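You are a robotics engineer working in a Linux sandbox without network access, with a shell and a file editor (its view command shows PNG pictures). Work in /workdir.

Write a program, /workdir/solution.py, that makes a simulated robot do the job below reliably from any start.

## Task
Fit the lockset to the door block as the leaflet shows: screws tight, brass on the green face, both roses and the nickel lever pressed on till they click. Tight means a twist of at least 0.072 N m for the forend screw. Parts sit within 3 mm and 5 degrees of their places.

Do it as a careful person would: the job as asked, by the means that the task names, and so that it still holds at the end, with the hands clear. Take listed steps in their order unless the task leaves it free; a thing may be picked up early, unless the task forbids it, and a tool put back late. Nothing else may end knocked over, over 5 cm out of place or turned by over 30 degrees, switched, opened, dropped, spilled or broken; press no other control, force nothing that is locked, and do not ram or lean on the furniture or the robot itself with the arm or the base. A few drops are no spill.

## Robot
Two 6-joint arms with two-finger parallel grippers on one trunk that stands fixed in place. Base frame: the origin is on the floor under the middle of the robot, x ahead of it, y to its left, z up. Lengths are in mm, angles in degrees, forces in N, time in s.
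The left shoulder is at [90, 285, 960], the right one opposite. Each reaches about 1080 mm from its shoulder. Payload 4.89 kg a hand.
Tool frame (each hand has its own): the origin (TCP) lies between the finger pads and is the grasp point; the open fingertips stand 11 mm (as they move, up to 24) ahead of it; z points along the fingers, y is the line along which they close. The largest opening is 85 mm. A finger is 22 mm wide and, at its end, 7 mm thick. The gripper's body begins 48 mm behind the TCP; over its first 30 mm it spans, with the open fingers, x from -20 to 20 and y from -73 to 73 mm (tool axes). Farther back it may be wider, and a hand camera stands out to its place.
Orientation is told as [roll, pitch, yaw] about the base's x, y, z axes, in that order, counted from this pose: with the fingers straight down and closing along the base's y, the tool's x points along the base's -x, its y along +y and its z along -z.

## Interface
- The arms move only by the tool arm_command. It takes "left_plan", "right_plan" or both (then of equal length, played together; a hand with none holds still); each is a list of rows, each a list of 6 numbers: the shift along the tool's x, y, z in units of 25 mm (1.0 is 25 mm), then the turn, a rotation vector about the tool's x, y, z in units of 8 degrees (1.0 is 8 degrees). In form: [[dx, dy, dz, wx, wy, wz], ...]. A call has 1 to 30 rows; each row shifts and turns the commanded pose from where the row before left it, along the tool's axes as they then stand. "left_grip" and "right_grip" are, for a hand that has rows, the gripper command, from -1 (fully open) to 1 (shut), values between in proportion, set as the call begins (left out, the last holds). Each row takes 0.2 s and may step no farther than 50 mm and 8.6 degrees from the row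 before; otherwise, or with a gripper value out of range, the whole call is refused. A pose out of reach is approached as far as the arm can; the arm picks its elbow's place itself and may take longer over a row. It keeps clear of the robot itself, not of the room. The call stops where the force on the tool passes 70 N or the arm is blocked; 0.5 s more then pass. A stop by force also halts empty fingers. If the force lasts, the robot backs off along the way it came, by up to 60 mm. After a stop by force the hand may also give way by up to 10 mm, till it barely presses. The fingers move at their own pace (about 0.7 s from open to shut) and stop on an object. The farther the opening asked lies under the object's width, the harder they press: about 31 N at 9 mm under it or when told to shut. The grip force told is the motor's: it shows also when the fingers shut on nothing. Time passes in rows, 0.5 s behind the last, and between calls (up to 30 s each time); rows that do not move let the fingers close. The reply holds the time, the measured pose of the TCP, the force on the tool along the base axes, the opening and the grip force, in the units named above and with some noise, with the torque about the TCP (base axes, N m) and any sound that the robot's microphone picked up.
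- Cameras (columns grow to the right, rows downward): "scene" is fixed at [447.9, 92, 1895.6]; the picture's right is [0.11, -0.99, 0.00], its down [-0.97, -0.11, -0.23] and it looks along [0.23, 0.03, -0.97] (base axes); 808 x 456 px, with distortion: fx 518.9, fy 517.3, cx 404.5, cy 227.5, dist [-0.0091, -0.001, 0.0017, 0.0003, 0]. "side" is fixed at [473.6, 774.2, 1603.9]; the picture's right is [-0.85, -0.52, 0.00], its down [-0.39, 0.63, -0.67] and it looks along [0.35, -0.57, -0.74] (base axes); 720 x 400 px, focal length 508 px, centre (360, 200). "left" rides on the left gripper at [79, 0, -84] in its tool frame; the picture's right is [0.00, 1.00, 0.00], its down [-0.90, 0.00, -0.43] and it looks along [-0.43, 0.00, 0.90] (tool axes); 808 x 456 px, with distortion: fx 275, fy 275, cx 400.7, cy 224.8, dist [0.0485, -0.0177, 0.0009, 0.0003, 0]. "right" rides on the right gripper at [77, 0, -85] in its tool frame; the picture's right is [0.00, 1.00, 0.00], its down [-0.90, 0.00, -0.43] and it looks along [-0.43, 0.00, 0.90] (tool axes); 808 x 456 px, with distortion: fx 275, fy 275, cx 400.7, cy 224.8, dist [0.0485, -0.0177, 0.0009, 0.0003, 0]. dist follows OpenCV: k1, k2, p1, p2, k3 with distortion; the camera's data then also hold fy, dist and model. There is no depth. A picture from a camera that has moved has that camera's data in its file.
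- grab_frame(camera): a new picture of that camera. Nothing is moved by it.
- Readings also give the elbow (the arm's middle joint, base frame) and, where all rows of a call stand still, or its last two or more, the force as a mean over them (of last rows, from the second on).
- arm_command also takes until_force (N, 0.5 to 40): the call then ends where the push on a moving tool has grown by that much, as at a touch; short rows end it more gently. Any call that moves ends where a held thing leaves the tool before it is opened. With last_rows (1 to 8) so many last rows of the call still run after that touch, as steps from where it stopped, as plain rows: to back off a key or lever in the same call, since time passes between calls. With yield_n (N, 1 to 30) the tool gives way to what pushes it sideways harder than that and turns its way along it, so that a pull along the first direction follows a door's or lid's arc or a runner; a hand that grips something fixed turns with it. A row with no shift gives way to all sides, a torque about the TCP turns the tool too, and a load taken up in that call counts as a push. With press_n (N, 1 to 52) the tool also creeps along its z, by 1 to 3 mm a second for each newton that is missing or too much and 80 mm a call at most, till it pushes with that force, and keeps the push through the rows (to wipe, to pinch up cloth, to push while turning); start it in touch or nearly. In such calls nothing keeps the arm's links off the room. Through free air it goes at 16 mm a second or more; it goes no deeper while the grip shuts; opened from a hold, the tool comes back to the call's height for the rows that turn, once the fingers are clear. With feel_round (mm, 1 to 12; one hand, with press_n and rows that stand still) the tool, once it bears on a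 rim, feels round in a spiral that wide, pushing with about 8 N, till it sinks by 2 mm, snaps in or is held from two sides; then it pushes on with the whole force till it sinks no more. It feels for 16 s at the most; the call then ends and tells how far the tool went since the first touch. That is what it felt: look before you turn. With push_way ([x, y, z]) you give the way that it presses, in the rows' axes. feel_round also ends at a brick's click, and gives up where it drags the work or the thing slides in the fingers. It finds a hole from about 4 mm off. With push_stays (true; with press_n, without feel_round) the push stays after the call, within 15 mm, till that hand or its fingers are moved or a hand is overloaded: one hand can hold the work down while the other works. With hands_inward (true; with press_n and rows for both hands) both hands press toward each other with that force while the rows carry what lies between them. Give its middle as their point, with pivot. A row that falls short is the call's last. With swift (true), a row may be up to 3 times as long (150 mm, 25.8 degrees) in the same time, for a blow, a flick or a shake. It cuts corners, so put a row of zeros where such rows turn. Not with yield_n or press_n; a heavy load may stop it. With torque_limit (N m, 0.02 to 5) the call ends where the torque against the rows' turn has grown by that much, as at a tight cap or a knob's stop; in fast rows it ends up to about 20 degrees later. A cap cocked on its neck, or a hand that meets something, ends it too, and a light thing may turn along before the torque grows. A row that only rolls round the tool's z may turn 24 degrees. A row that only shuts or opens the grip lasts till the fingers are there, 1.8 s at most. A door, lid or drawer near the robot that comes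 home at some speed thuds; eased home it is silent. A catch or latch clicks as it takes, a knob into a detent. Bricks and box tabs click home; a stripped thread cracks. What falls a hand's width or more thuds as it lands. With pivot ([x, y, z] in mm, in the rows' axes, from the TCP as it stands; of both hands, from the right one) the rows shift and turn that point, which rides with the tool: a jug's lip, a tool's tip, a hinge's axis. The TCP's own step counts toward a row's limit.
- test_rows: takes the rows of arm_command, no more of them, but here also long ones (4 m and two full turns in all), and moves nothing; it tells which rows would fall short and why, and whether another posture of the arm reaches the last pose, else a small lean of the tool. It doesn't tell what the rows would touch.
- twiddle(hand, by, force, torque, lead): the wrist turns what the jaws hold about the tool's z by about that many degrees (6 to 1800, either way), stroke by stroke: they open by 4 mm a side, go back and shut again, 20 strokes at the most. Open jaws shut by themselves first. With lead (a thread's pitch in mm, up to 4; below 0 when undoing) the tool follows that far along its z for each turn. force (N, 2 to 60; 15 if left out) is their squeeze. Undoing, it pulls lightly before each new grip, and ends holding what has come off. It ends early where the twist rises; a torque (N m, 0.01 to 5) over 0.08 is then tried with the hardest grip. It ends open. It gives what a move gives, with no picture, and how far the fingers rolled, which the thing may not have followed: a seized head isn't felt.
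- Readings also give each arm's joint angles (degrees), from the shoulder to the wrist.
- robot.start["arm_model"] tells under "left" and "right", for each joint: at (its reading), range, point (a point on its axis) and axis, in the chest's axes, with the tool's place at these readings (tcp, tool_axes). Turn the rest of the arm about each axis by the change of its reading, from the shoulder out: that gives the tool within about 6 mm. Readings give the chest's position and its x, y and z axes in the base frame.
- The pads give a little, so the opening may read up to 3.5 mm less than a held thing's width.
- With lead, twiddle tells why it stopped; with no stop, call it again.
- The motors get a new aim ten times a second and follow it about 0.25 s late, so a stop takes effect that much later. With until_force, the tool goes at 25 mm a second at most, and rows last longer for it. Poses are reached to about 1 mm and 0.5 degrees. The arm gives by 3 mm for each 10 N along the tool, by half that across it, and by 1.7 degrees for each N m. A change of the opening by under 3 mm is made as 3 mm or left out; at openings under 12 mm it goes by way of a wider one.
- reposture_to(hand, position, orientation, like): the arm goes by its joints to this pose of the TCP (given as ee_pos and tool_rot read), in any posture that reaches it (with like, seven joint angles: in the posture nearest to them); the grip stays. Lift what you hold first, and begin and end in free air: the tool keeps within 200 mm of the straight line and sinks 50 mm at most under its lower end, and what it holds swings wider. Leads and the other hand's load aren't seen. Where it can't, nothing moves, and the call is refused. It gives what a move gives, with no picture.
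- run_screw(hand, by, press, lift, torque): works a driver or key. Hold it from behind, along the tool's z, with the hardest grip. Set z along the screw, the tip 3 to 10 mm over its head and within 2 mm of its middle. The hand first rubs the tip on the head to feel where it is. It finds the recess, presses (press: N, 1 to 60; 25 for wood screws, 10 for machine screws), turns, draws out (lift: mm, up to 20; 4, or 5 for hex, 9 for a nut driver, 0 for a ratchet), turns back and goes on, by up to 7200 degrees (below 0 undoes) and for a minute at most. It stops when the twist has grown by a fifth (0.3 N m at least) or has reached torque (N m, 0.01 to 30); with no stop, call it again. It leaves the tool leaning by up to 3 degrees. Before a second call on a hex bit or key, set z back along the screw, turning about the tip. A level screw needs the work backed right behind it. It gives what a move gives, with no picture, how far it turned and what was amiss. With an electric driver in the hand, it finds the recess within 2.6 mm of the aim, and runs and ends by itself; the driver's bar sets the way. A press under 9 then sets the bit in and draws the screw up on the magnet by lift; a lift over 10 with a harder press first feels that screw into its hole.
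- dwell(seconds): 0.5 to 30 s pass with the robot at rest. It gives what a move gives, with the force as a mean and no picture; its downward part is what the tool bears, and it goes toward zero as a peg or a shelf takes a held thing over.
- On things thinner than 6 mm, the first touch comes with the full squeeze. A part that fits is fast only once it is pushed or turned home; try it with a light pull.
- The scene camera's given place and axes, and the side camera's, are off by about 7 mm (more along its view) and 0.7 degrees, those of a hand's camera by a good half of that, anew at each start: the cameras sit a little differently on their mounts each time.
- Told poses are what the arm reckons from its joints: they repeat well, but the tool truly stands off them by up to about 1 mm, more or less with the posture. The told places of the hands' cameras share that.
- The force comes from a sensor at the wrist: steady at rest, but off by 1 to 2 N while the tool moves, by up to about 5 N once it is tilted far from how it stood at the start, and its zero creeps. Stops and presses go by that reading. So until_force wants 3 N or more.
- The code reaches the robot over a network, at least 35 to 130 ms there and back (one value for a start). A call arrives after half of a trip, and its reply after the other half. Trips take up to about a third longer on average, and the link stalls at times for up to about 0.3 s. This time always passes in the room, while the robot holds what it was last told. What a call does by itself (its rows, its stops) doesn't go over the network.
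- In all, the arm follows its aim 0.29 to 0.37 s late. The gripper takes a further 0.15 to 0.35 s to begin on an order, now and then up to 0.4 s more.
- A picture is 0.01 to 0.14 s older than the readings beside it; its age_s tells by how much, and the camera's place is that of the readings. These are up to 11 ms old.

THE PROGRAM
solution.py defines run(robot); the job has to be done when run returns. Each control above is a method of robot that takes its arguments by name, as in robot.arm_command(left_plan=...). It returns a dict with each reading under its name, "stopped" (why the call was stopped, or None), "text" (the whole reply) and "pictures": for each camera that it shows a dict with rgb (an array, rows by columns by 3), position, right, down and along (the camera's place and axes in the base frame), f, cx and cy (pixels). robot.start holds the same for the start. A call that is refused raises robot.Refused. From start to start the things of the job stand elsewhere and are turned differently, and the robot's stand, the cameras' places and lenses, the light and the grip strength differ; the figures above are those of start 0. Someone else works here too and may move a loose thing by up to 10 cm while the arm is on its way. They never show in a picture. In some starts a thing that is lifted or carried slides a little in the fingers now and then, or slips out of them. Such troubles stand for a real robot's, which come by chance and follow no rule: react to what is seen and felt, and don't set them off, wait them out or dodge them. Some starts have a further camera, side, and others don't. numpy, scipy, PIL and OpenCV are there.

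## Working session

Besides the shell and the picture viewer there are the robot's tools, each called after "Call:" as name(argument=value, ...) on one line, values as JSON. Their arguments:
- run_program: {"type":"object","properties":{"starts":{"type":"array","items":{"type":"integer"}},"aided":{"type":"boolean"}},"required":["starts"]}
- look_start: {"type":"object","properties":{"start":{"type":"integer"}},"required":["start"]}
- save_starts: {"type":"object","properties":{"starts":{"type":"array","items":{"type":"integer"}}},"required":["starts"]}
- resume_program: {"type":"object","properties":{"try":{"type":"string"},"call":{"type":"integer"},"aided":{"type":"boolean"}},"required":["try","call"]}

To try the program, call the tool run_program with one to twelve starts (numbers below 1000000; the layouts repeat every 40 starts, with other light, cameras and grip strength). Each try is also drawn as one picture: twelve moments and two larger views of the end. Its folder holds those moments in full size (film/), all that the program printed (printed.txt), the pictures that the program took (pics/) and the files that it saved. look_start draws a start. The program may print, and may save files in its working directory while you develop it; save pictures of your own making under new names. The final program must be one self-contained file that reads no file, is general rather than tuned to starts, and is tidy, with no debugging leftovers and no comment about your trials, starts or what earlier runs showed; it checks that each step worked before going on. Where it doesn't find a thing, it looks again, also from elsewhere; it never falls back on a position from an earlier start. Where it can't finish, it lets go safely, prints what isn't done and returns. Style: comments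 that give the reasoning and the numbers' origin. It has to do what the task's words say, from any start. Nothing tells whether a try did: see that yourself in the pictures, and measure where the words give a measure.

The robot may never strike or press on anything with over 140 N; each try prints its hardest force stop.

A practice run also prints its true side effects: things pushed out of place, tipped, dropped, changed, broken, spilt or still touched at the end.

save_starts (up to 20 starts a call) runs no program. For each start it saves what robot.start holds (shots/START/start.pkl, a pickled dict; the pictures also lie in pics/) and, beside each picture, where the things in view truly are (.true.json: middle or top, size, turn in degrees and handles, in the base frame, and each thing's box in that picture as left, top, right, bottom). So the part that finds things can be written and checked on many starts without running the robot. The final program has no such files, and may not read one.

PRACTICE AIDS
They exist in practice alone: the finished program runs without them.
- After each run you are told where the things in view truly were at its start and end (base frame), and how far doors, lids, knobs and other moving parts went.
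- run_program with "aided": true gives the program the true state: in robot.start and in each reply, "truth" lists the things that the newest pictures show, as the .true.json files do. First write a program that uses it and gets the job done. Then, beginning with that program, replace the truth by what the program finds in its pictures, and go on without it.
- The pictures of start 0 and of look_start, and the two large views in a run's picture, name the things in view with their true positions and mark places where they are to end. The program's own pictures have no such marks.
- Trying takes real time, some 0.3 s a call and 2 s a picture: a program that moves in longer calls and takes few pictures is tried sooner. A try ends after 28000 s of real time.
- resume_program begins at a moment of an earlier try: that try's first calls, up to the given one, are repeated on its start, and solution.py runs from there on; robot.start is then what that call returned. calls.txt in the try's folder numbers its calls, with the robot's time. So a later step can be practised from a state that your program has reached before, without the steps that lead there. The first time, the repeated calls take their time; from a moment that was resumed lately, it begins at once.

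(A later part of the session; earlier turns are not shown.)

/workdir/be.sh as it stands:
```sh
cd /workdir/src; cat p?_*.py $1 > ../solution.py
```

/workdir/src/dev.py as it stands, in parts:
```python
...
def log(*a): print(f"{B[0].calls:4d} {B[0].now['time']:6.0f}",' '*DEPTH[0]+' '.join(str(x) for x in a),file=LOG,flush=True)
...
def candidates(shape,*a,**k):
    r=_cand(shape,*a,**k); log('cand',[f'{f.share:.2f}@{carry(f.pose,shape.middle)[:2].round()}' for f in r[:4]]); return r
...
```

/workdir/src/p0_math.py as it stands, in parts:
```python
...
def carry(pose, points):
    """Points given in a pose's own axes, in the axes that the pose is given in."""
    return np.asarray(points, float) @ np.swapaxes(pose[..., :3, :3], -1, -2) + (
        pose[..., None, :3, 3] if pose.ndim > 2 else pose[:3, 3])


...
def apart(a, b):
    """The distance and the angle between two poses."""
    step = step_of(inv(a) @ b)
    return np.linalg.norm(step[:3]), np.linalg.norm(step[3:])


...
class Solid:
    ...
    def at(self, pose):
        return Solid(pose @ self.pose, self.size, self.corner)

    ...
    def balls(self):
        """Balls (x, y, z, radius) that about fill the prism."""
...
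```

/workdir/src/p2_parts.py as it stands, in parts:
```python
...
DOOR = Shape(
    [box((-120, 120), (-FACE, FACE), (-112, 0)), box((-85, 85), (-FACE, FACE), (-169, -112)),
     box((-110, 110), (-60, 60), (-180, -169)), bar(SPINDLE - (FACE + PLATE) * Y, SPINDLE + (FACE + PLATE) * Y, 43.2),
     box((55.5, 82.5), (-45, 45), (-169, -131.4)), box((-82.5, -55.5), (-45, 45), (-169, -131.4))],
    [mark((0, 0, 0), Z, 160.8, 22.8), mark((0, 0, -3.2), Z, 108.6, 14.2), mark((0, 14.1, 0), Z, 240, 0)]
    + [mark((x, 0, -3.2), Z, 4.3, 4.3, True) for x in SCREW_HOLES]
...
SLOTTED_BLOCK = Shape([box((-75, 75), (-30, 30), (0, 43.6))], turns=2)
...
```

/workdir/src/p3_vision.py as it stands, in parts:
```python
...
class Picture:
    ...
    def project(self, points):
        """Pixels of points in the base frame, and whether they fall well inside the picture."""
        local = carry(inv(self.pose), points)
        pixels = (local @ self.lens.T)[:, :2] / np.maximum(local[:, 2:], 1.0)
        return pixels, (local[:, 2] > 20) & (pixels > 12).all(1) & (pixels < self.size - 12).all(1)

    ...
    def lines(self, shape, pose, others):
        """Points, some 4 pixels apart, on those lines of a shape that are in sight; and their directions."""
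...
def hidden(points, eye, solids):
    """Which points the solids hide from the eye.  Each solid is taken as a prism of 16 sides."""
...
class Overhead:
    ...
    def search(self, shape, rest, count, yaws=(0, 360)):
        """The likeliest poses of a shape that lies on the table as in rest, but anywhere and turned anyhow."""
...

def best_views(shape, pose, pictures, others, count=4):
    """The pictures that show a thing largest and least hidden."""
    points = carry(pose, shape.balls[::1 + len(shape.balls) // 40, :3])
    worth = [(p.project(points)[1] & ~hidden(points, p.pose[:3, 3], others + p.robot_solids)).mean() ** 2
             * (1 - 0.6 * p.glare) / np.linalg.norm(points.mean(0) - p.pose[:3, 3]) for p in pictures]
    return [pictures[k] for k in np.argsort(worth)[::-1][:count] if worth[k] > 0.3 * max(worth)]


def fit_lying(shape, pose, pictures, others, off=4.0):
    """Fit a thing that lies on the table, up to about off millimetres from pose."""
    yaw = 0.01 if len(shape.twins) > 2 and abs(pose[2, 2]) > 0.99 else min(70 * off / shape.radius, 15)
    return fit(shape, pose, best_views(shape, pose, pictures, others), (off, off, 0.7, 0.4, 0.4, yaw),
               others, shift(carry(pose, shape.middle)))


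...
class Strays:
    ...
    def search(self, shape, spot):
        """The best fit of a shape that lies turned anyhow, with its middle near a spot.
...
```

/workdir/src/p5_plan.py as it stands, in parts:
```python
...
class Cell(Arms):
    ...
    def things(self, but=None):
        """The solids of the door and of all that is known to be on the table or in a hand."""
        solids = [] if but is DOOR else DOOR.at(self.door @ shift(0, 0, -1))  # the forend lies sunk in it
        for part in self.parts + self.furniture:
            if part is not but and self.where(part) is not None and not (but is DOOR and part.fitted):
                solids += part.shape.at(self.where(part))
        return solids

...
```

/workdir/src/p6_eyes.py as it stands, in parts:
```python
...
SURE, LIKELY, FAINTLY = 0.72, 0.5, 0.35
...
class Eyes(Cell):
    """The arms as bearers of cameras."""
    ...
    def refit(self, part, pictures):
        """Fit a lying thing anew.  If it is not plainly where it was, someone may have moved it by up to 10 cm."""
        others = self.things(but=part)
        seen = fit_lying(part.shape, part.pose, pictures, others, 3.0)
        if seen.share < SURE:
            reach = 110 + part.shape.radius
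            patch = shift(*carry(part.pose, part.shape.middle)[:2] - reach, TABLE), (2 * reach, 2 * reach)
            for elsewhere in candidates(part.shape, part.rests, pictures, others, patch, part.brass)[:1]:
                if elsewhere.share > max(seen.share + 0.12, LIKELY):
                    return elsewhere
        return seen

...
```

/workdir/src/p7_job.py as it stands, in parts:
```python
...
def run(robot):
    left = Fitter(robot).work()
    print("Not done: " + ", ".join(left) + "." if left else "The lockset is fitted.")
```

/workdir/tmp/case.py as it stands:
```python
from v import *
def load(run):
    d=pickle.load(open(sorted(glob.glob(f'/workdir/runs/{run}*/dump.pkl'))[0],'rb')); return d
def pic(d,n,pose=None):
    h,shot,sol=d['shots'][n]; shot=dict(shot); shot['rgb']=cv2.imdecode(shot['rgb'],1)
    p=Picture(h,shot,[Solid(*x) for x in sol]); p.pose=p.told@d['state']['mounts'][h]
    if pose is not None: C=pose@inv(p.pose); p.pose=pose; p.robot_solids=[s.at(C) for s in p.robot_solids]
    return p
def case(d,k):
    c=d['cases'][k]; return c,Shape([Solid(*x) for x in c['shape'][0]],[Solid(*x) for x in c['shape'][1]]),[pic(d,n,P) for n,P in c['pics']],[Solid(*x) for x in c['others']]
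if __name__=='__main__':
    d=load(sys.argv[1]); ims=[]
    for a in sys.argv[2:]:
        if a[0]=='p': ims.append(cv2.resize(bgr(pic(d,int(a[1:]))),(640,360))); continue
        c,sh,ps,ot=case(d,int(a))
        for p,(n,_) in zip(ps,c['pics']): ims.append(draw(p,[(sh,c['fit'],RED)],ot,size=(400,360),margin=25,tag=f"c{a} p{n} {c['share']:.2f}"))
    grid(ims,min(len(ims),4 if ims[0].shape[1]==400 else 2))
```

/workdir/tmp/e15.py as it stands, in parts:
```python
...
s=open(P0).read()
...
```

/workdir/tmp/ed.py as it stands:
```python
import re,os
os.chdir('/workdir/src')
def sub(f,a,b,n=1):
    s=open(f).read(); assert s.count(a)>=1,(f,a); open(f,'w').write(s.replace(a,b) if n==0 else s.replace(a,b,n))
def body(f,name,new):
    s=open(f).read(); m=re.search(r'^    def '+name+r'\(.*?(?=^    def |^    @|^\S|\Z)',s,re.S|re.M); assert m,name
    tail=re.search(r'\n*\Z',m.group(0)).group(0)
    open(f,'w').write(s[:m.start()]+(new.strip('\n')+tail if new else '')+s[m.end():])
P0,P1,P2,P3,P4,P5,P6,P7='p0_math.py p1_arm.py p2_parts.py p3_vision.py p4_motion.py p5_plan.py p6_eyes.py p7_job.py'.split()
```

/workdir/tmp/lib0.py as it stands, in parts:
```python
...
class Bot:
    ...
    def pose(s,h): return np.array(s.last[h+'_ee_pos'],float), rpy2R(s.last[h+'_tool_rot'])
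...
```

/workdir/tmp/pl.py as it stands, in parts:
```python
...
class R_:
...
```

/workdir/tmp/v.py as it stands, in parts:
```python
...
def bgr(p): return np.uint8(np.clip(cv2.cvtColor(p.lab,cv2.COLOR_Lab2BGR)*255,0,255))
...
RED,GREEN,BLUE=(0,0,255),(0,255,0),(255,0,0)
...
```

```bash
cd /workdir/tmp; sed -n 330,490p ../src/p3_vision.py; cat > s3.py <<'E'
from case import *
d=load('082_start125'); c,sh,ps,ot=case(d,10); p=ps[0]
im=bgr(p)
for P,col in ((c['fit'],RED),(d['cases'][0]['fit'],GREEN)):
    for u in p.project(p.lines(sh,P,ot)[0])[0]: cv2.circle(im,tuple(np.int32(u)),1,col,-1)
cv2.imwrite('a.png',im)
E
python s3.py
```

```text
    return fit(shape, pose, pictures, [2.5] * 3 + [min(150 / shape.radius, 6)] * 3,
               others, shift(carry(pose, shape.middle)))


def calibrate(pictures, door):
    """The door's pose, and how each hand's camera really sits, from many views of the door.

    A camera is off its told place by some 4 mm and half a degree, and the hand
    itself by up to 1 mm in each posture.
    """
    sights = []
    for picture in pictures:
        seen = fit(DOOR, door, [picture], (6, 6, 6, 0.8, 0.8, 1.2))
        if seen.share > 0.55 and seen.count > 250:
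            weight = inv(np.linalg.cholesky(4 * seen.doubt + np.diag([0.4] * 3 + [0.06] * 3) ** 2))
            sights.append((picture, inv(picture.pose) @ seen.pose, weight))

    def unpack(x):
        return door @ shift(x[:3]) @ turn(Z, x[3]), dict(zip(HANDS, (pose_of(x[4:10]), pose_of(x[10:]))))

    def misfit(x):
        pose, mounts = unpack(x)
        return np.concatenate([weight @ step_of(inv(pose) @ picture.told @ mounts[picture.hand] @ seen)
                               for picture, seen, weight in sights]
                              + [x[4:] / (([5] * 3 + [0.5] * 3) * 2), [(pose[2, 3] - TABLE - DOOR_HEIGHT) / 0.5]])

    door, mounts = unpack(least_squares(misfit, np.zeros(16), loss="soft_l1", f_scale=1.5).x)
    for picture in pictures:
        picture.pose = picture.told @ mounts[picture.hand]
    return door, mounts


def candidates(shape, rests, pictures, others, patch, brass=None, yaws=(0, 360)):
    """The places on a patch (a corner and a size) where a thing may lie, the likeliest first."""
    overhead = Overhead(pictures, *patch, others, 1.5 if shape is SCREW else 2.0)
    solid, found = Solids(others), []
    for rest in rests:
        poses = overhead.search(shape, rest, 6, yaws)
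        if len(shape.twins) == 1 and yaws == (0, 360):
            # From above, one end may be taken for the other.
            middles = [carry(pose, shape.middle) for pose in poses[:3]]
            poses += [shift(middle) @ turn(Z, 180) @ shift(-middle) @ pose for middle, pose in zip(middles, poses)]
        for pose in poses:
            seen = fit_lying(shape, pose, pictures, others, 4.0)
            # A large thing was sought in larger steps, and may have settled beside its place.
            if shape.radius > 125 and seen.share > 0.25:
                seen = max([seen] + [fit_lying(shape, seen.pose @ shift(*off, 0), pictures, others, 6.0)
                                     for off in 8 * CORNERS], key=lambda seen: seen.share)
            points = carry(seen.pose, shape.balls[:, :3])
            in_the_open = solid.distance(points).min() > 0 and hidden(points, points[0] + 2000 * Z, others).mean() < 0.3
            if seen.share > 0.3 and in_the_open and of_colour(brass, shape, seen.pose, pictures, others):
                found.append(seen)
    return sorted(found, key=lambda seen: -seen.share)


class Strays:
    """The edges in some pictures that nothing known accounts for: among them, a thing that has fallen is sought."""

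    def __init__(self, pictures, plain, busy):
        """plain are the shapes and poses of things that it may lie on; busy are solids to be masked altogether."""
        self.pictures, self.maps, self.sums = pictures, [], []
        self.others = busy + [s for shape, pose in plain for s in shape.at(pose)]
        for picture in pictures:
            grain = Overhead.grain(picture.lab)
            angle, strength = np.arctan2(grain[..., 1], grain[..., 0]) / 2, np.linalg.norm(grain, axis=2)
            steep = 150 * FAINT * np.sqrt(strength / (1.001 - strength))
            edges = cv2.Canny(np.int16(-steep * np.sin(angle)), np.int16(steep * np.cos(angle)),
                              130, 220, L2gradient=True) > 0
            free = np.uint8(picture.uncovered(busy))
            for shape, pose in plain:
                for pixel in picture.project(picture.lines(shape, pose, busy)[0])[0]:
                    cv2.circle(free, np.int32(pixel.round()), 3, 0, -1)
            edges &= free > 0
            self.sums.append(cv2.integral(np.uint8(edges)))
            # For eight directions of a line: how far off the nearest such edge is, in quarters of a pixel.
            self.maps.append(np.array([cv2.convertScaleAbs(cv2.distanceTransform(np.uint8(
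                ~edges | (np.cos(2 * angle - k * math.pi / 4) < 0.75)), cv2.DIST_L2, 3), alpha=4) for k in range(8)]))

    def heaps(self, spots, odds, radius, count):
        """Those of these spots, well apart, round which the pictures show the most stray edge, weighed by odds."""
        total, weights = 0, 0.1
        for picture, sums in zip(self.pictures, self.sums):
            pixels, seen = picture.project(spots)
            seen[seen] = ~hidden(spots[seen], picture.pose[:3, 3], self.others + picture.robot_solids)
            depth = np.maximum(carry(inv(picture.pose), spots)[:, 2], 20)
            reach = radius * picture.lens[0, 0] / depth
            (x0, y0), (x1, y1) = (np.clip(pixels + side * reach[:, None], 0, picture.size).astype(int).T
                                  for side in (-1, 1))
            weight = seen * np.minimum(300 / depth, 1) ** 2
            total = total + weight * np.sqrt((sums[y1, x1] - sums[y0, x1] - sums[y1, x0] + sums[y0, x0]) / reach)
            weights = weights + weight
        plenty, heaps = odds * total / weights, []
        for _ in range(count):
            heaps.append(spots[plenty.argmax()])
            plenty[np.linalg.norm(spots - heaps[-1], axis=1) < 1.4 * radius] = 0
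        return heaps

    def worth(self, shape, poses, pictures, blur):
        """How much of its lines a shape has within about blur millimetres of stray edges, at each of these poses."""
        ways, points, alongs, lengths = outlooks(shape)
        total = 0
        for picture in pictures:
            distances, local = self.maps[self.pictures.index(picture)], np.float32(inv(picture.pose) @ poses)
            middles, turns = carry(local, shape.middle[None])[:, 0], np.swapaxes(local[:, :3, :3], 1, 2)
            k = (np.float32((turns @ -middles[..., None])[..., 0]) @ ways.T).argmax(1)
            at, along = points[k] @ turns + local[:, None, :3, 3], alongs[k] @ turns
            depth = np.maximum(at[..., 2], 20)
            x, y = at[..., 0] / depth, at[..., 1] / depth
            bins = np.rint(np.arctan2(along[..., 1] - y * along[..., 2],
                                      along[..., 0] - x * along[..., 2]) * (8 / math.pi))
            f, centre = picture.lens[0, 0], picture.lens[:2, 2] + 0.5
            off = distances[bins.astype(int) % 8, np.clip(y * f + centre[1], 0, picture.size[1] - 1).astype(int),
                            np.clip(x * f + centre[0], 0, picture.size[0] - 1).astype(int)]
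            total = total + np.maximum(1 - off / (4 + 4 * blur * f / depth), 0).mean(1) * lengths[k]
        return total

    def search(self, shape, spot):
        """The best fit of a shape that lies turned anyhow, with its middle near a spot.

        Poses are drawn by lot, and the best ones are varied ever less.  Once, they are also
        turned about the axes of their solids, in case only one of these lies right.
        """
        rng, balls = np.random.default_rng(0), shape.balls[::1 + len(shape.balls) // 30]
        count, blur, centred = 25000, shape.radius / 6, shift(-shape.middle)
        pictures = best_views(shape, shift(spot) @ centred, self.pictures, self.others, 3)
        poses = poses_at(spot + rng.normal(0, shape.radius, (count, 3)) * (0.3, 0.3, 0.15),
                         Rotation.random(count, random_state=rng))[:, None] @ centred
        flips = np.array([s.pose @ turn(X, over) @ turn(Z, roll) @ inv(s.pose)
                          for s in shape.solids for over in (0, 180) for roll in range(0, 360, 15)])
        for keep in (300, 150, 40, 150, 60, 30, 15, 8):
            every = poses.reshape(-1, 4, 4)
            sunk = np.maximum(TABLE - (carry(every, balls[:, :3])[..., 2] - balls[:, 3]).min(1), 0)
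            worth = (self.worth(shape, every, pictures, blur) * np.exp(-(sunk / blur) ** 2 / 8)).reshape(len(poses), -1)
            best = np.argsort(-worth.max(1))[:keep]
            poses = poses[best, worth.argmax(1)[best], None]
            if keep == 40:
                poses = (poses @ flips).reshape(-1, 1, 4, 4)
            else:
                blur = max(0.75 * blur, 1.5)
                steps = rng.normal(0, 0.55 * blur, (40, 6)) * np.repeat([1, 1.5 / shape.radius], 3)
                steps[0] = 0
                poses = poses @ inv(centred) @ poses_at(steps[:, :3], Rotation.from_rotvec(steps[:, 3:])) @ centred
        return max((fit_free(shape, pose, pictures, self.others) for pose in poses[:6, 0]),
                   key=lambda seen: seen.share * min(seen.count, 60))


@functools.cache
def outlooks(shape):
    """For many ways to look at a shape: 40 points on the lines in sight, their directions, and the lines' weight."""
    ways = unit(np.random.default_rng(0).normal(size=(250, 3)))
    points, alongs, lengths = [], [], []
    for way in ways:
        at, along = visible(shape, np.eye(4), shape.middle + 350 * way, shape.radius / 25)
        length = np.cumsum(np.linalg.norm(np.cross(along, way), axis=1))
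        some = np.searchsorted(length, (np.arange(40) + 0.5) / 40 * length[-1])
        points.append(at[some])
        alongs.append(along[some])
        lengths.append(length[-1])
    return np.float32(ways), np.float32(points), np.float32(alongs), np.sqrt(np.divide(lengths, max(lengths)))Traceback (most recent call last):
  File "/workdir/tmp/s3.py", line 2, in <module>
    d=load('082_start125'); c,sh,ps,ot=case(d,10); p=ps[0]
                                                     ~~^^^
IndexError: list index out of range
```

View /workdir/tmp/a.png

```text
The path /workdir/tmp/a.png does not exist. Please provide a valid path.
```

```bash
cd /workdir/tmp; ls ../runs/082_start125/*.pkl; cat > s3.py <<'E'
from case import *
d=load('082_start125'); p=pic(d,27); sts=sorted(glob.glob('/workdir/runs/082_start125/state*.pkl'),key=lambda f:int(f.split('state')[-1][:-4]))
A,B=[pickle.load(open(f,'rb'))['parts'][10][0] for f in (sts[0],sts[2])]
im=bgr(p); ot=DOOR.at(d['state']['door'])
for P,col in ((B,RED),(A,GREEN)):
    for u in p.project(p.lines(SLOTTED_BLOCK,P,ot)[0])[0]: cv2.circle(im,tuple(np.int32(u)),1,col,-1)
    print(fit_lying(SLOTTED_BLOCK,P,[p],ot,3.0)[1:3],len(p.lines(SLOTTED_BLOCK,P,[])[0]))
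cv2.imwrite('a.png',im)
E
python s3.py
```

```text
../runs/082_start125/dump.pkl
../runs/082_start125/state369.pkl
../runs/082_start125/state51.pkl
../runs/082_start125/state658.pkl
../runs/082_start125/state663.pkl
../runs/082_start125/state697.pkl
../runs/082_start125/state719.pkl
../runs/082_start125/state746.pkl
../runs/082_start125/state75.pkl
../runs/082_start125/state789.pkl
../runs/082_start125/state834.pkl
(np.float64(0.8688783704592604), 78) 90
(0.0, 0) 0
```

View /workdir/tmp/a.png

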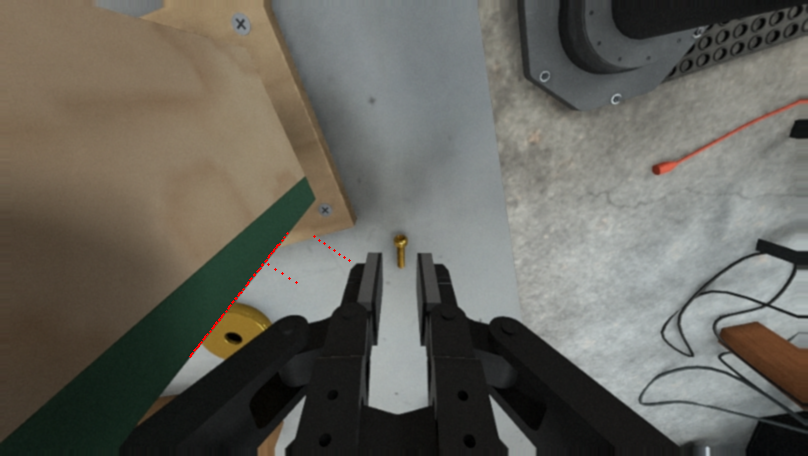

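```bash
cd /workdir; python - <<'E'
import re,glob,numpy as np
n=0
for f in sorted(glob.glob('runs/0[678]*/log.txt')):
    last={}
    for l in open(f):
        m=re.search(r'(refit) (.*?) c\d+ \[(.*?)\] Fit\(\[(.*?)\] ([\d.]+) n(\d+)\) E\[(.*?)\]',l)
        if not m: continue
        n+=1; e=np.linalg.norm(np.array(m[7].split(),float)); sh=float(m[5])
        if sh>0.72 and e>8: print(f.split('/')[1],l.split()[0],m[2],m[3],sh,m[6],round(e))
print(n)
E
```

```text
067_start5 62 nickel rose pic21r 0.73 12 76
068_start15 47 thumbturn cylinder pic18l 0.8 37 93
077_start18 57 slotted block pic23l 0.8 80 179
082_start120 763 brass rose pic55l 0.87 198 20
082_start120 789 brass rose pic62l 0.87 198 19
082_start120 839 brass rose pic67l 0.88 198 18
082_start120 849 brass rose pic68l 0.87 198 22
082_start120 1013 brass rose pic93l 0.88 198 9
082_start120 1023 brass rose pic94l 0.88 198 12
082_start120 1093 brass rose pic114l 0.9 198 23
082_start120 1143 brass rose pic119l 0.89 198 13
082_start120 1190 brass rose pic128l 0.86 198 8
082_start120 1200 brass rose pic129l 0.9 198 14
082_start125 77 slotted block pic27r 0.84 65 156
083_start120 803 brass rose pic21r 0.96 130 226
2827
```

```bash
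cd /workdir/tmp; cat > f2.py <<'E'
from ed import *
sub(P3,'''def best_views(shape, pose, pictures, others, count=4):
    """The pictures that show a thing largest and least hidden."""
    points = carry(pose, shape.balls[::1 + len(shape.balls) // 40, :3])
    worth = [(p.project(points)[1] & ~hidden(points, p.pose[:3, 3], others + p.robot_solids)).mean() ** 2
             * (1 - 0.6 * p.glare) / np.linalg.norm(points.mean(0) - p.pose[:3, 3]) for p in pictures]
''','''def in_sight(shape, pose, picture, others):
    """How much of a thing a picture shows."""
    points = carry(pose, shape.balls[::1 + len(shape.balls) // 40, :3])
    return (picture.project(points)[1] & ~hidden(points, picture.pose[:3, 3], others + picture.robot_solids)).mean()


def best_views(shape, pose, pictures, others, count=4):
    """The pictures that show a thing largest and least hidden."""
    worth = [in_sight(shape, pose, p, others) ** 2 * (1 - 0.6 * p.glare)
             / np.linalg.norm(carry(pose, shape.middle) - p.pose[:3, 3]) for p in pictures]
''')
E
python f2.py; cat > s4.py <<'E'
# all refits with a large move: how much in sight?
from case import *
import re
for f in sorted(glob.glob('/workdir/runs/0[678]*/log.txt')):
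    last={}; run=f.split('/')[-2]; d=None
    if run.startswith(('082_start120','083')) or not os.path.exists(f.replace('log.txt','dump.pkl')): continue
    for l in open(f):
        m=re.search(r'seek (.*?) \d+ \[(.*?)\]',l)
        if m: last[m[1]]=np.array(m[2].split(),float)
        m=re.search(r'(refit) (.*?) c(\d+) \[(.*?)\] Fit\(\[(.*?)\] ([\d.]+) n(\d+)\) E\[(.*?)\]',l)
        if not m: continue
        pos=np.array(m[5].split(),float); e=np.linalg.norm(np.array(m[8].split(),float)); sh=float(m[6])
        if sh>0.72 and m[2] in last and np.linalg.norm((pos-last[m[2]])[:2])>10:
            print(run,l.split()[0],m[2],m[4],sh,'n',m[7],'moved',round(np.linalg.norm((pos-last[m[2]])[:2])),'E',round(e))
        if sh>0.72: last[m[2]]=pos
E
python s4.py | grep -v 'slotted block.* E [0-5]$' | head -70
```

```text
061_start23 84 far forend screw pic29r 0.74 n 43 moved 309 E 2
061_start23 95 far forend screw pic30r 0.76 n 54 moved 422 E 1
061_start23 303 near forend screw pic35l 0.73 n 40 moved 306 E 2
061_start29 70 far forend screw pic25r 0.78 n 42 moved 326 E 1
061_start29 85 far forend screw pic26r 0.74 n 54 moved 435 E 2
061_start29 357 near forend screw pic31l 0.78 n 54 moved 326 E 1
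065_start29 77 far forend screw pic27r 0.8 n 41 moved 326 E 2
065_start29 398 near forend screw pic33l 0.74 n 54 moved 327 E 1
067_start10 76 far forend screw pic27r 0.76 n 41 moved 289 E 1
067_start5 62 nickel rose pic21r 0.73 n 12 moved 76 E 76
067_start5 72 nickel rose pic22r pic23r pic24r 0.79 n 110 moved 75 E 2
067_start5 141 far forend screw pic55l 0.76 n 41 moved 77 E 1
067_start5 153 far forend screw pic56l 0.77 n 41 moved 477 E 2
067_start6 76 near forend screw pic25l 0.77 n 42 moved 66 E 1
067_start6 76 far forend screw pic25l 0.75 n 53 moved 66 E 2
067_start6 682 nickel rose pic36r 0.77 n 90 moved 78 E 2
067_start9 359 near forend screw pic29r 0.82 n 54 moved 322 E 2
068_start15 47 thumbturn cylinder pic18l 0.8 n 37 moved 93 E 93
068_start16 73 near forend screw pic25l 0.77 n 36 moved 149 E 3
068_start16 86 far forend screw pic26l 0.78 n 40 moved 309 E 1
068_start17 84 far forend screw pic26r 0.78 n 54 moved 368 E 1
068_start19 84 far forend screw pic26r 0.8 n 40 moved 135 E 2
068_start21 68 far forend screw pic23r 0.75 n 53 moved 589 E 1
069_start24 65 far forend screw pic21r 0.74 n 53 moved 142 E 1
069_start24 364 near forend screw pic25r 0.76 n 53 moved 143 E 1
069_start26 90 far forend screw pic31l 0.77 n 34 moved 195 E 3
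069_start26 101 far forend screw pic32l 0.77 n 40 moved 510 E 2
069_start26 351 near forend screw pic36r 0.73 n 53 moved 196 E 3
069_start27 122 far forend screw pic38l 0.83 n 40 moved 348 E 2
069_start28 91 far forend screw pic28r 0.78 n 54 moved 211 E 2
069_start28 386 near forend screw pic33r 0.75 n 54 moved 302 E 2
069_start30 77 far forend screw pic27l 0.78 n 54 moved 294 E 2
069_start30 371 near forend screw pic31l 0.77 n 53 moved 293 E 1
069_start30 660 nickel rose pic35r 0.8 n 103 moved 56 E 0
069_start31 95 far forend screw pic28l 0.75 n 42 moved 587 E 1
069_start32 69 far forend screw pic23l 0.73 n 53 moved 401 E 1
069_start32 368 near forend screw pic27r 0.76 n 53 moved 402 E 2
069_start33 76 far forend screw pic25r 0.76 n 53 moved 138 E 1
069_start33 374 near forend screw pic31r 0.79 n 40 moved 137 E 2
069_start34 332 near forend screw pic30l 0.74 n 53 moved 283 E 1
070_start25 94 far forend screw pic8r 0.75 n 53 moved 350 E 1
070_start25 696 tool block pic19r 0.95 n 169 moved 40 E 4
071_start35 79 far forend screw pic27l 0.81 n 43 moved 178 E 1
071_start35 94 near forend screw pic28l pic29l pic30r 0.84 n 85 moved 181 E 2
071_start36 105 far forend screw pic32r 0.73 n 53 moved 83 E 2
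071_start36 405 near forend screw pic36l 0.75 n 54 moved 302 E 2
071_start37 695 brass rose pic41l 0.91 n 94 moved 65 E 0
071_start38 72 far forend screw pic22l 0.74 n 41 moved 412 E 1
071_start39 71 far forend screw pic23r 0.87 n 40 moved 269 E 1
071_start39 86 far forend screw pic24r 0.8 n 42 moved 425 E 1
071_start39 703 brass rose pic43l 0.89 n 147 moved 91 E 1
071_start7 75 far forend screw pic27l 0.92 n 40 moved 265 E 1
071_start7 88 far forend screw pic28l 0.78 n 41 moved 257 E 1
071_start8 87 far forend screw pic26r 0.84 n 54 moved 363 E 1
071_start8 462 near forend screw pic33r 0.77 n 54 moved 68 E 1
077_start12 406 near forend screw pic35r 0.73 n 48 moved 78 E 1
077_start18 57 slotted block pic23l 0.8 n 80 moved 178 E 179
077_start18 683 brass rose pic48l 0.91 n 82 moved 82 E 2
077_start2 78 near forend screw pic27l 0.9 n 44 moved 49 E 3
077_start2 78 far forend screw pic27l 0.75 n 45 moved 45 E 4
077_start2 90 far forend screw pic28l 0.78 n 41 moved 260 E 1
077_start2 92 brass rose pic29l 0.9 n 57 moved 79 E 2
077_start25 126 far forend screw pic38l 0.8 n 42 moved 585 E 1
077_start25 449 tool block pic44r 0.73 n 163 moved 48 E 4
077_start25 464 near forend screw pic46r 0.74 n 53 moved 359 E 1
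077_start25 950 brass rose pic63l 0.93 n 73 moved 90 E 2
077_start3 68 far forend screw pic23r 0.77 n 51 moved 108 E 2
077_start34 98 far forend screw pic32l 0.8 n 40 moved 312 E 1
077_start39 76 far forend screw pic25r 0.88 n 40 moved 270 E 1
077_start39 88 far forend screw pic26r 0.8 n 42 moved 408 E 1
```

```bash
cd /workdir/tmp; cat > f3.py <<'E'
from ed import *
sub(P6,'''            for elsewhere in candidates(part.shape, part.rests, pictures, others, patch, part.brass)[:1]:
                if elsewhere.share > max(seen.share + 0.12, LIKELY):
                    return elsewhere
''','''            for elsewhere in candidates(part.shape, part.rests, pictures, others, patch, part.brass):
                # The few lines of a thing that is mostly hidden would lie well on any edge.
                if elsewhere.share > max(seen.share + 0.12, LIKELY) and any(
                        in_sight(part.shape, elsewhere.pose, picture, others) > 0.5 for picture in pictures):
                    return elsewhere
''')
E
python f3.py; cat > s5.py <<'E'
from nw import *
import nw
exec(compile(open('/workdir/src/p6_eyes.py').read(),'p6','exec'),nw.__dict__)
from nw import *
def t(run,call,n,i):
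    d=load(run); sts=sorted(glob.glob(f'/workdir/runs/{run}/state*.pkl'),key=lambda f:int(f.split('state')[-1][:-4]))
    f=[s for s in sts if int(s.split('state')[-1][:-4])<=call][-1]; st=pickle.load(open(f,'rb'))
    b=nw.Eyes(pl.R_(0)); b.door=st['door']; b.unknown=0; P=b.parts+b.furniture
    for p,v in zip(P,st['parts']): p.pose,p.fitted,p.fast,p.lost_at=v
    p=pic(d,n); r=b.refit(P[i],[p]); print(run,P[i].name,'moved %.0f'%apart(r.pose,P[i].pose)[0],'%.2f'%r.share,r.count,'sight %.2f'%in_sight(P[i].shape,r.pose,p,b.things(but=P[i])))
for a in (('082_start125',77,27,10),('077_start18',57,23,10),('068_start15',47,18,4),('067_start5',62,21,3),
  ('067_start6',682,36,3),('069_start30',660,35,3),('071_start37',695,41,5),('071_start39',703,43,5),('077_start18',683,48,5),('077_start2',92,29,5),('077_start25',950,63,5),('077_start12',406,35,2)):
    try: t(*a)
    except Exception as e: print(a,repr(e))
E
python s5.py
```

```text
082_start125 slotted block moved 0 0.00 0 sight 0.00
077_start18 slotted block moved 0 0.00 0 sight 0.00
068_start15 thumbturn cylinder moved 0 0.00 0 sight 0.00
067_start5 nickel rose moved 0 0.00 0 sight 0.00
067_start6 nickel rose moved 78 0.77 90 sight 0.88
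069_start30 nickel rose moved 56 0.80 103 sight 1.00
071_start37 brass rose moved 65 0.91 94 sight 0.92
071_start39 brass rose moved 91 0.89 147 sight 1.00
077_start18 brass rose moved 83 0.91 82 sight 0.92
077_start2 brass rose moved 78 0.90 57 sight 0.92
077_start25 brass rose moved 90 0.93 73 sight 1.00
077_start12 near forend screw moved 78 0.73 48 sight 1.00
```

```bash
cd /workdir; sh be.sh dev.py
```

```text
(no output)
```

Call:
run_program(starts=[130,131,132,133,134,135,136,137,138,139], aided=true)

```text
start 130: the program ran to its end; ended at 1910 s after 875 calls; force stops 0; side effects: none; picture: runs/084_start130/film.png
truly, at the start (base frame, mm): mortise lock middle [802.0, 241.0, 780.0], turned -96.0 degrees; brass lever middle [642.0, 288.0, 729.0], turned 7.0 degrees; thumbturn cylinder middle [573.0, -145.0, 757.0], turned -143.0 degrees; forend screw middle [824.0, -162.0, 723.0], turned -85.0 degrees; forend screw middle [574.0, -315.0, 723.0], turned 173.0 degrees; brass rose middle [822.0, 382.0, 725.0], turned -20.0 degrees; nickel rose middle [781.0, -73.0, 725.0], turned 104.0 degrees; nickel lever middle [777.0, -308.0, 729.0], turned -73.0 degrees
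truly, at the end (base frame, mm): mortise lock middle [720.0, 30.0, 869.0], turned -90.0 degrees; brass lever middle [750.0, 47.0, 797.0], turned -93.0 degrees; thumbturn cylinder middle [693.0, 16.0, 842.0], turned 90.0 degrees; forend screw middle [652.0, 30.0, 892.0], turned 101.0 degrees; forend screw middle [788.0, 30.0, 892.0], turned -132.0 degrees; brass rose middle [750.0, 57.0, 843.0], turned 0.0 degrees; nickel rose middle [750.0, 3.0, 843.0], turned 0.0 degrees; nickel lever middle [750.0, -31.0, 797.0], turned -6.0 degrees
truly, parts that move: way bar (green end pushed in: it drives in; red: o slides from -5 (shut) to 5 (open) mm: 5 at the start, 5 to 5 on the way, 5 at the end; electric cross screwdriver shaft turns from 0 (shut) to 360 (open) degrees: -0 at the start, -0 to -0 on the way, -0 at the end
LEFT [] time 1909.8 calls 874 pics 77 cpu 63
OFF [] grip 43.7 MB 327

start 131: the program ran to its end; ended at 1752 s after 837 calls; force stops 0; side effects: none; picture: runs/084_start131/film.png
truly, at the start (base frame, mm): mortise lock middle [810.0, 258.0, 780.0], turned -65.0 degrees; brass lever middle [619.0, 319.0, 729.0], turned 4.0 degrees; thumbturn cylinder middle [634.0, -101.0, 757.0], turned -103.0 degrees; forend screw middle [594.0, -47.0, 723.0], turned -86.0 degrees; forend screw middle [573.0, 184.0, 723.0], turned 18.0 degrees; brass rose middle [745.0, 477.0, 725.0], turned -77.0 degrees; nickel rose middle [796.0, -67.0, 725.0], turned -168.0 degrees; nickel lever middle [673.0, -329.0, 729.0], turned -116.0 degrees; electric cross screwdriver middle [816.0, -238.0, 879.0], turned -69.0 degrees; way bar (green end pushed in: it drives in; red: o middle [811.0, -239.0, 828.0], slid to 5.0 (shut -5.0, open 5.0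)
truly, at the end (base frame, mm): mortise lock middle [720.0, 80.0, 869.0], turned -90.0 degrees; brass lever middle [750.0, 97.0, 797.0], turned -86.0 degrees; thumbturn cylinder middle [693.0, 67.0, 842.0], turned -90.0 degrees; forend screw middle [652.0, 80.0, 892.0], turned -162.0 degrees; forend screw middle [788.0, 80.0, 892.0], turned -133.0 degrees; brass rose middle [750.0, 107.0, 843.0], turned 0.0 degrees; nickel rose middle [750.0, 53.0, 843.0], turned -180.0 degrees; nickel lever middle [749.0, 19.0, 797.0], turned -176.0 degrees
truly, parts that move: way bar (green end pushed in: it drives in; red: o slides from -5 (shut) to 5 (open) mm: 5 at the start, 5 to 5 on the way, 5 at the end; electric cross screwdriver shaft turns from 0 (shut) to 360 (open) degrees: -0 at the start, -0 to -0 on the way, -0 at the end
LEFT [] time 1751.5 calls 836 pics 72 cpu 60
OFF [] grip 41.7 MB 310

start 132: the program ran to its end; ended at 1920 s after 849 calls; force stops 0; side effects: none; picture: runs/084_start132/film.png
truly, at the start (base frame, mm): mortise lock middle [802.0, 162.0, 780.0], turned -79.0 degrees; brass lever middle [647.0, 235.0, 729.0], turned -3.0 degrees; thumbturn cylinder middle [559.0, -254.0, 757.0], turned 145.0 degrees; forend screw middle [797.0, -211.0, 723.0], turned -109.0 degrees; forend screw middle [800.0, -372.0, 723.0], turned 106.0 degrees; brass rose middle [830.0, 298.0, 725.0], turned 73.0 degrees; nickel rose middle [761.0, -87.0, 725.0], turned -45.0 degrees; nickel lever middle [647.0, -372.0, 729.0], turned -115.0 degrees; electric cross screwdriver middle [946.0, -218.0, 879.0], turned -90.0 degrees; cross screwdriver middle [948.0, -301.0, 821.0], turned -90.0 degrees; way bar (green end pushed in: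 it drives in; red: o middle [942.0, -218.0, 828.0], slid to 5.0 (shut -5.0, open 5.0); drilled block middle [630.0, -150.0, 729.0], turned -90.0 degrees; electric cross screwdriver shaft middle [947.0, -218.0, 775.0], turned to -0.0 degrees (shut 0.0, open 360.0)
truly, at the end (base frame, mm): mortise lock middle [720.0, 30.0, 869.0], turned -90.0 degrees; brass lever middle [750.0, 47.0, 797.0], turned -92.0 degrees; thumbturn cylinder middle [693.0, 17.0, 842.0], turned -90.0 degrees; forend screw middle [652.0, 30.0, 892.0], turned 163.0 degrees; forend screw middle [788.0, 30.0, 892.0], turned -138.0 degrees; brass rose middle [750.0, 57.0, 843.0], turned -180.0 degrees; nickel rose middle [750.0, 3.0, 843.0], turned 180.0 degrees; nickel lever middle [750.0, -31.0, 797.0], turned -14.0 degrees
truly, parts that move: way bar (green end pushed in: it drives in; red: o slides from -5 (shut) to 5 (open) mm: 5 at the start, 5 to 5 on the way, 5 at the end; electric cross screwdriver shaft turns from 0 (shut) to 360 (open) degrees: -0 at the start, -0 to -0 on the way, -0 at the end
LEFT [] time 1920.0 calls 848 pics 78 cpu 71
OFF [] grip 38.6 MB 309

start 133: the program ran to its end; ended at 1934 s after 866 calls; force stops 0; side effects: none; picture: runs/084_start133/film.png
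truly, at the start (base frame, mm): mortise lock middle [876.0, 181.0, 780.0], turned -91.0 degrees; brass lever middle [710.0, 263.0, 729.0], turned -11.0 degrees; thumbturn cylinder middle [753.0, -255.0, 757.0], turned -122.0 degrees; forend screw middle [695.0, 57.0, 723.0], turned 144.0 degrees; forend screw middle [606.0, 51.0, 723.0], turned 110.0 degrees; brass rose middle [691.0, 119.0, 725.0], turned -142.0 degrees; nickel rose middle [591.0, -102.0, 725.0], turned -60.0 degrees; nickel lever middle [669.0, -405.0, 729.0], turned -121.0 degrees; drilled block middle [680.0, -200.0, 729.0], turned -90.0 degrees; electric cross screwdriver middle [954.0, -284.0, 879.0], turned -97.0 degrees
truly, at the end (base frame, mm): mortise lock middle [770.0, -20.0, 869.0], turned -90.0 degrees; brass lever middle [800.0, -3.0, 797.0], turned -97.0 degrees; thumbturn cylinder middle [743.0, -33.0, 842.0], turned -90.0 degrees; forend screw middle [838.0, -20.0, 892.0], turned 112.0 degrees; forend screw middle [702.0, -20.0, 892.0], turned 142.0 degrees; brass rose middle [800.0, 7.0, 843.0], turned 180.0 degrees; nickel rose middle [800.0, -47.0, 843.0], turned 180.0 degrees; nickel lever middle [800.0, -81.0, 797.0], turned -3.0 degrees
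truly, parts that move: way bar (green end pushed in: it drives in; red: o slides from -5 (shut) to 5 (open) mm: 5 at the start, 5 to 5 on the way, 5 at the end; electric cross screwdriver shaft turns from 0 (shut) to 360 (open) degrees: -0 at the start, -0 to -0 on the way, -0 at the end
LEFT [] time 1934.3 calls 865 pics 74 cpu 63
OFF [] grip 28.7 MB 299

start 134: the program ran to its end; ended at 1937 s after 912 calls; force stops 0; side effects: none; picture: runs/084_start134/film.png
truly, at the start (base frame, mm): mortise lock middle [858.0, 157.0, 780.0], turned -91.0 degrees; brass lever middle [722.0, 288.0, 729.0], turned 10.0 degrees; thumbturn cylinder middle [625.0, 78.0, 757.0], turned -40.0 degrees; forend screw middle [774.0, 54.0, 723.0], turned 18.0 degrees; forend screw middle [748.0, -128.0, 723.0], turned -147.0 degrees; brass rose middle [849.0, 268.0, 725.0], turned 118.0 degrees; nickel rose middle [725.0, 162.0, 725.0], turned -165.0 degrees; nickel lever middle [755.0, -414.0, 729.0], turned -81.0 degrees; electric cross screwdriver middle [865.0, -323.0, 879.0], turned -77.0 degrees; drilled block middle [680.0, -200.0, 729.0], turned -90.0 degrees; way bar (green end pushed in: it drives in; red: o middle [860.0, -324.0, 828.0], slid to 5.0 (shut -5.0, open 5.0)
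truly, at the end (base frame, mm): mortise lock middle [770.0, -20.0, 869.0], turned -90.0 degrees; brass lever middle [800.0, -3.0, 797.0], turned -81.0 degrees; thumbturn cylinder middle [743.0, -33.0, 842.0], turned 90.0 degrees; forend screw middle [838.0, -20.0, 892.0], turned -141.0 degrees; forend screw middle [702.0, -20.0, 892.0], turned 162.0 degrees; brass rose middle [800.0, 7.0, 843.0], turned 0.0 degrees; nickel rose middle [800.0, -47.0, 843.0], turned 180.0 degrees; nickel lever middle [799.0, -81.0, 797.0], turned -178.0 degrees
truly, parts that move: way bar (green end pushed in: it drives in; red: o slides from -5 (shut) to 5 (open) mm: 5 at the start, 5 to 5 on the way, 5 at the end; electric cross screwdriver shaft turns from 0 (shut) to 360 (open) degrees: -0 at the start, -0 to -0 on the way, -0 at the end
LEFT [] time 1936.7 calls 911 pics 78 cpu 70
OFF [] grip 39.6 MB 326

start 135: the program ran to its end; ended at 2004 s after 939 calls; force stops 0; side effects: none; picture: runs/084_start135/film.png
truly, at the start (base frame, mm): mortise lock middle [833.0, 502.0, 780.0], turned -88.0 degrees; brass lever middle [737.0, 643.0, 729.0], turned -18.0 degrees; thumbturn cylinder middle [937.0, 413.0, 757.0], turned -143.0 degrees; forend screw middle [625.0, 185.0, 723.0], turned -81.0 degrees; forend screw middle [810.0, 253.0, 723.0], turned 180.0 degrees; brass rose middle [902.0, 744.0, 725.0], turned 173.0 degrees; nickel rose middle [668.0, 66.0, 725.0], turned -69.0 degrees; nickel lever middle [757.0, 56.0, 729.0], turned -94.0 degrees
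truly, at the end (base frame, mm): mortise lock middle [770.0, 380.0, 869.0], turned -90.0 degrees; brass lever middle [800.0, 397.0, 797.0], turned -85.0 degrees; thumbturn cylinder middle [744.0, 367.0, 842.0], turned 90.0 degrees; forend screw middle [702.0, 380.0, 892.0], turned -148.0 degrees; forend screw middle [838.0, 380.0, 892.0], turned 80.0 degrees; brass rose middle [800.0, 407.0, 843.0], turned 180.0 degrees; nickel rose middle [800.0, 353.0, 843.0], turned -180.0 degrees; nickel lever middle [800.0, 319.0, 797.0], turned -175.0 degrees
truly, parts that move: way bar (green end pushed in: it drives in; red: o slides from -5 (shut) to 5 (open) mm: 5 at the start, 5 to 5 on the way, 5 at the end; electric cross screwdriver shaft turns from 0 (shut) to 360 (open) degrees: -0 at the start, -0 to -0 on the way, -0 at the end
Trouble: the thumbturn cylinder has slipped out of the left hand.
LEFT [] time 2003.7 calls 938 pics 95 cpu 89
OFF [] grip 30.6 MB 379

start 136: the program ran to its end; ended at 2071 s after 925 calls; force stops 0; side effects: none; picture: runs/084_start136/film.png
truly, at the start (base frame, mm): mortise lock middle [838.0, 132.0, 780.0], turned -92.0 degrees; brass lever middle [754.0, 249.0, 729.0], turned -1.0 degrees; thumbturn cylinder middle [597.0, -180.0, 757.0], turned -146.0 degrees; forend screw middle [654.0, 105.0, 723.0], turned 152.0 degrees; forend screw middle [612.0, -43.0, 723.0], turned -159.0 degrees; brass rose middle [779.0, 388.0, 725.0], turned -122.0 degrees; nickel rose middle [884.0, -157.0, 725.0], turned 96.0 degrees; nickel lever middle [697.0, -375.0, 729.0], turned -116.0 degrees; cross screwdriver middle [903.0, -339.0, 821.0], turned -116.0 degrees; electric cross screwdriver middle [939.0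, -263.0, 879.0], turned -116.0 degrees; drilled block middle [680.0, -200.0, 729.0], turned -90.0 degrees; way bar (green end pushed in: it drives in; red: o middle [935.0, -261.0, 828.0], slid to 5.0 (shut -5.0, open 5.0); tool block middle [921.0, -302.0, 755.0], turned -116.0 degrees
truly, at the end (base frame, mm): mortise lock middle [770.0, -20.0, 869.0], turned -90.0 degrees; brass lever middle [800.0, -3.0, 797.0], turned -88.0 degrees; thumbturn cylinder middle [743.0, -33.0, 842.0], turned -90.0 degrees; forend screw middle [702.0, -20.0, 892.0], turned 98.0 degrees; forend screw middle [838.0, -20.0, 892.0], turned -19.0 degrees; brass rose middle [800.0, 7.0, 843.0], turned 180.0 degrees; nickel rose middle [800.0, -47.0, 843.0], turned 0.0 degrees; nickel lever middle [800.0, -81.0, 797.0], turned -172.0 degrees
truly, parts that move: way bar (green end pushed in: it drives in; red: o slides from -5 (shut) to 5 (open) mm: 5 at the start, 5 to 5 on the way, 5 at the end; electric cross screwdriver shaft turns from 0 (shut) to 360 (open) degrees: -0 at the start, -0 to -0 on the way, -0 at the end
Trouble: the far forend screw has slipped out of the right hand.
Trouble: the far forend screw has slipped out of the right hand.
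LEFT [] time 2071.0 calls 924 pics 96 cpu 84
OFF [] grip 42.6 MB 323

start 137: the program ran to its end; ended at 2344 s after 1036 calls; force stops 0; side effects: none; picture: runs/084_start137/film.png
truly, at the start (base frame, mm): mortise lock middle [857.0, 211.0, 780.0], turned -99.0 degrees; brass lever middle [657.0, 223.0, 729.0], turned 11.0 degrees; thumbturn cylinder middle [617.0, 33.0, 757.0], turned 70.0 degrees; forend screw middle [926.0, 51.0, 723.0], turned 174.0 degrees; forend screw middle [643.0, -274.0, 723.0], turned -43.0 degrees; brass rose middle [855.0, 442.0, 725.0], turned -46.0 degrees; nickel rose middle [786.0, -29.0, 725.0], turned 82.0 degrees; nickel lever middle [746.0, -312.0, 729.0], turned -99.0 degrees
truly, at the end (base frame, mm): mortise lock middle [770.0, 80.0, 869.0], turned -90.0 degrees; brass lever middle [800.0, 97.0, 797.0], turned -81.0 degrees; thumbturn cylinder middle [743.0, 67.0, 842.0], turned 90.0 degrees; forend screw middle [838.0, 80.0, 892.0], turned -105.0 degrees; forend screw middle [702.0, 80.0, 892.0], turned -157.0 degrees; brass rose middle [800.0, 107.0, 843.0], turned 0.0 degrees; nickel rose middle [800.0, 53.0, 843.0], turned 180.0 degrees; nickel lever middle [800.0, 19.0, 797.0], turned -178.0 degrees
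truly, parts that move: way bar (green end pushed in: it drives in; red: o slides from -5 (shut) to 5 (open) mm: 5 at the start, 5 to 5 on the way, 5 at the end; electric cross screwdriver shaft turns from 0 (shut) to 360 (open) degrees: -0 at the start, -0 to -0 on the way, -0 at the end
Trouble: the nickel rose has slipped out of the right hand.
Trouble: the nickel lever has slipped out of the right hand.
Trouble: the nickel lever has slipped out of the right hand.
Trouble: the nickel lever has slipped out of the left hand.
Trouble: the nickel lever has slipped out of the right hand.
LEFT [] time 2344.0 calls 1035 pics 143 cpu 164
OFF [] grip 45.6 MB 432

start 138: the program ran to its end; ended at 1885 s after 857 calls; force stops 0; side effects: none; picture: runs/084_start138/film.png
truly, at the start (base frame, mm): mortise lock middle [931.0, 270.0, 780.0], turned -139.0 degrees; brass lever middle [951.0, 440.0, 729.0], turned -35.0 degrees; thumbturn cylinder middle [600.0, 237.0, 757.0], turned -106.0 degrees; forend screw middle [813.0, 397.0, 723.0], turned 103.0 degrees; forend screw middle [871.0, 86.0, 723.0], turned 41.0 degrees; brass rose middle [1078.0, 511.0, 725.0], turned 54.0 degrees; nickel rose middle [720.0, 99.0, 725.0], turned -178.0 degrees; nickel lever middle [504.0, 25.0, 729.0], turned -131.0 degrees; electric cross screwdriver middle [680.0, -70.0, 879.0], turned -133.0 degrees; cross screwdriver middle [624.0, -132.0, 821.0], turned -133.0 degrees; way bar (green end pushed in: it drives in; red: o middle [677.0, -66.0, 828.0], slid to 5.0 (shut -5.0, open 5.0); electric cross screwdriver shaft middle [681.0, -70.0, 775.0], turned to -0.0 degrees (shut 0.0, open 360.0); tool block middle [652.0, -101.0, 755.0], turned -133.0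 degrees
truly, at the end (base frame, mm): mortise lock middle [813.0, 220.0, 869.0], turned -135.0 degrees; brass lever middle [846.0, 210.0, 797.0], turned -135.0 degrees; thumbturn cylinder middle [784.0, 230.0, 842.0], turned 45.0 degrees; forend screw middle [765.0, 268.0, 892.0], turned 110.0 degrees; forend screw middle [861.0, 171.0, 892.0], turned 153.0 degrees; brass rose middle [854.0, 218.0, 843.0], turned 135.0 degrees; nickel rose middle [815.0, 179.0, 843.0], turned 135.0 degrees; nickel lever middle [790.0, 156.0, 797.0], turned -99.0 degrees
truly, parts that move: way bar (green end pushed in: it drives in; red: o slides from -5 (shut) to 5 (open) mm: 5 at the start, 5 to 5 on the way, 5 at the end; electric cross screwdriver shaft turns from 0 (shut) to 360 (open) degrees: -0 at the start, -0 to -0 on the way, -0 at the end
Trouble: the slotted block cannot be slid.
Trouble: the slotted block cannot be slid.
Trouble: the slotted block cannot be slid.
LEFT [] time 1884.4 calls 856 pics 82 cpu 67
OFF ['thumbturn cylinderE[-0.3 -0.3  2.6]'] grip 37.7 MB 325

start 139: the program ran to its end; ended at 1735 s after 782 calls; force stops 0; side effects: none; picture: runs/084_start139/film.png
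truly, at the start (base frame, mm): mortise lock middle [873.0, 268.0, 780.0], turned -110.0 degrees; brass lever middle [651.0, 320.0, 729.0], turned 0.0 degrees; thumbturn cylinder middle [611.0, 79.0, 757.0], turned 179.0 degrees; forend screw middle [725.0, -59.0, 723.0], turned 165.0 degrees; forend screw middle [804.0, -313.0, 723.0], turned -85.0 degrees; brass rose middle [869.0, 503.0, 725.0], turned 102.0 degrees; nickel rose middle [821.0, -66.0, 725.0], turned -163.0 degrees; nickel lever middle [697.0, -272.0, 729.0], turned -72.0 degrees; slotted block middle [873.0, 268.0, 742.0], turned -110.0 degrees
truly, at the end (base frame, mm): mortise lock middle [770.0, 80.0, 869.0], turned -90.0 degrees; brass lever middle [800.0, 97.0, 797.0], turned -95.0 degrees; thumbturn cylinder middle [743.0, 67.0, 842.0], turned -90.0 degrees; forend screw middle [838.0, 80.0, 892.0], turned -135.0 degrees; forend screw middle [702.0, 80.0, 892.0], turned -158.0 degrees; brass rose middle [800.0, 107.0, 843.0], turned 180.0 degrees; nickel rose middle [800.0, 53.0, 843.0], turned -180.0 degrees; nickel lever middle [800.0, 19.0, 797.0], turned -4.0 degrees
truly, parts that move: way bar (green end pushed in: it drives in; red: o slides from -5 (shut) to 5 (open) mm: 5 at the start, 5 to 5 on the way, 5 at the end; electric cross screwdriver shaft turns from 0 (shut) to 360 (open) degrees: -0 at the start, -0 to -0 on the way, -0 at the end
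LEFT [] time 1734.9 calls 781 pics 76 cpu 72
OFF [] grip 45.0 MB 308
```

```bash
cd /workdir; W=190 ./lg 084_start138 700 900 | grep -E 'slid|slotted|clear_way|put' | head -30
```

```text
 749 1629 refit slotted block c54 [pic54l] Fit([930.4 270.3 721.5] 0.98 n106) E[-0.6 0.3 1.5]
 749 1629 > slide slotted block arr arr
 749 1629 > take slotted block left G(w60 z[0.26, 0.0, -0.97] f1) [930.4 270.3 721.5]
 751 1633 refit slotted block c56 [pic55l] Fit([930.2 268.3 721.6] 0.95 n175) E[-0.9 -1.6 1.6]
 756 1645 > put slotted block [1009.4 241.8 722.6]
 761 1656 refit slotted block c57 [pic56l] Fit([1007.8 243.4 721.4] 0.98 n108) E[-2.3 0.3 1.4]
 847 1862 refit slotted block c79 [pic77l] Fit([1007.3 241.8 721.4] 0.98 n106) E[-2.8 -1.3 1.4]
 847 1862 > slide slotted block arr arr
 847 1862 ! slide the slotted block cannot be slid
 849 1865 refit slotted block c80 [pic78l] Fit([1007.2 242. 721.3] 0.98 n106) E[-2.9 -1. 1.3]
 849 1865 > slide slotted block arr arr
 849 1865 ! slide the slotted block cannot be slid
 851 1867 refit slotted block c81 [pic79l] Fit([1007.2 242. 721.1] 0.98 n106) E[-2.9 -1.1 1.1]
 851 1867 > slide slotted block arr arr
 851 1867 ! slide the slotted block cannot be slid
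```

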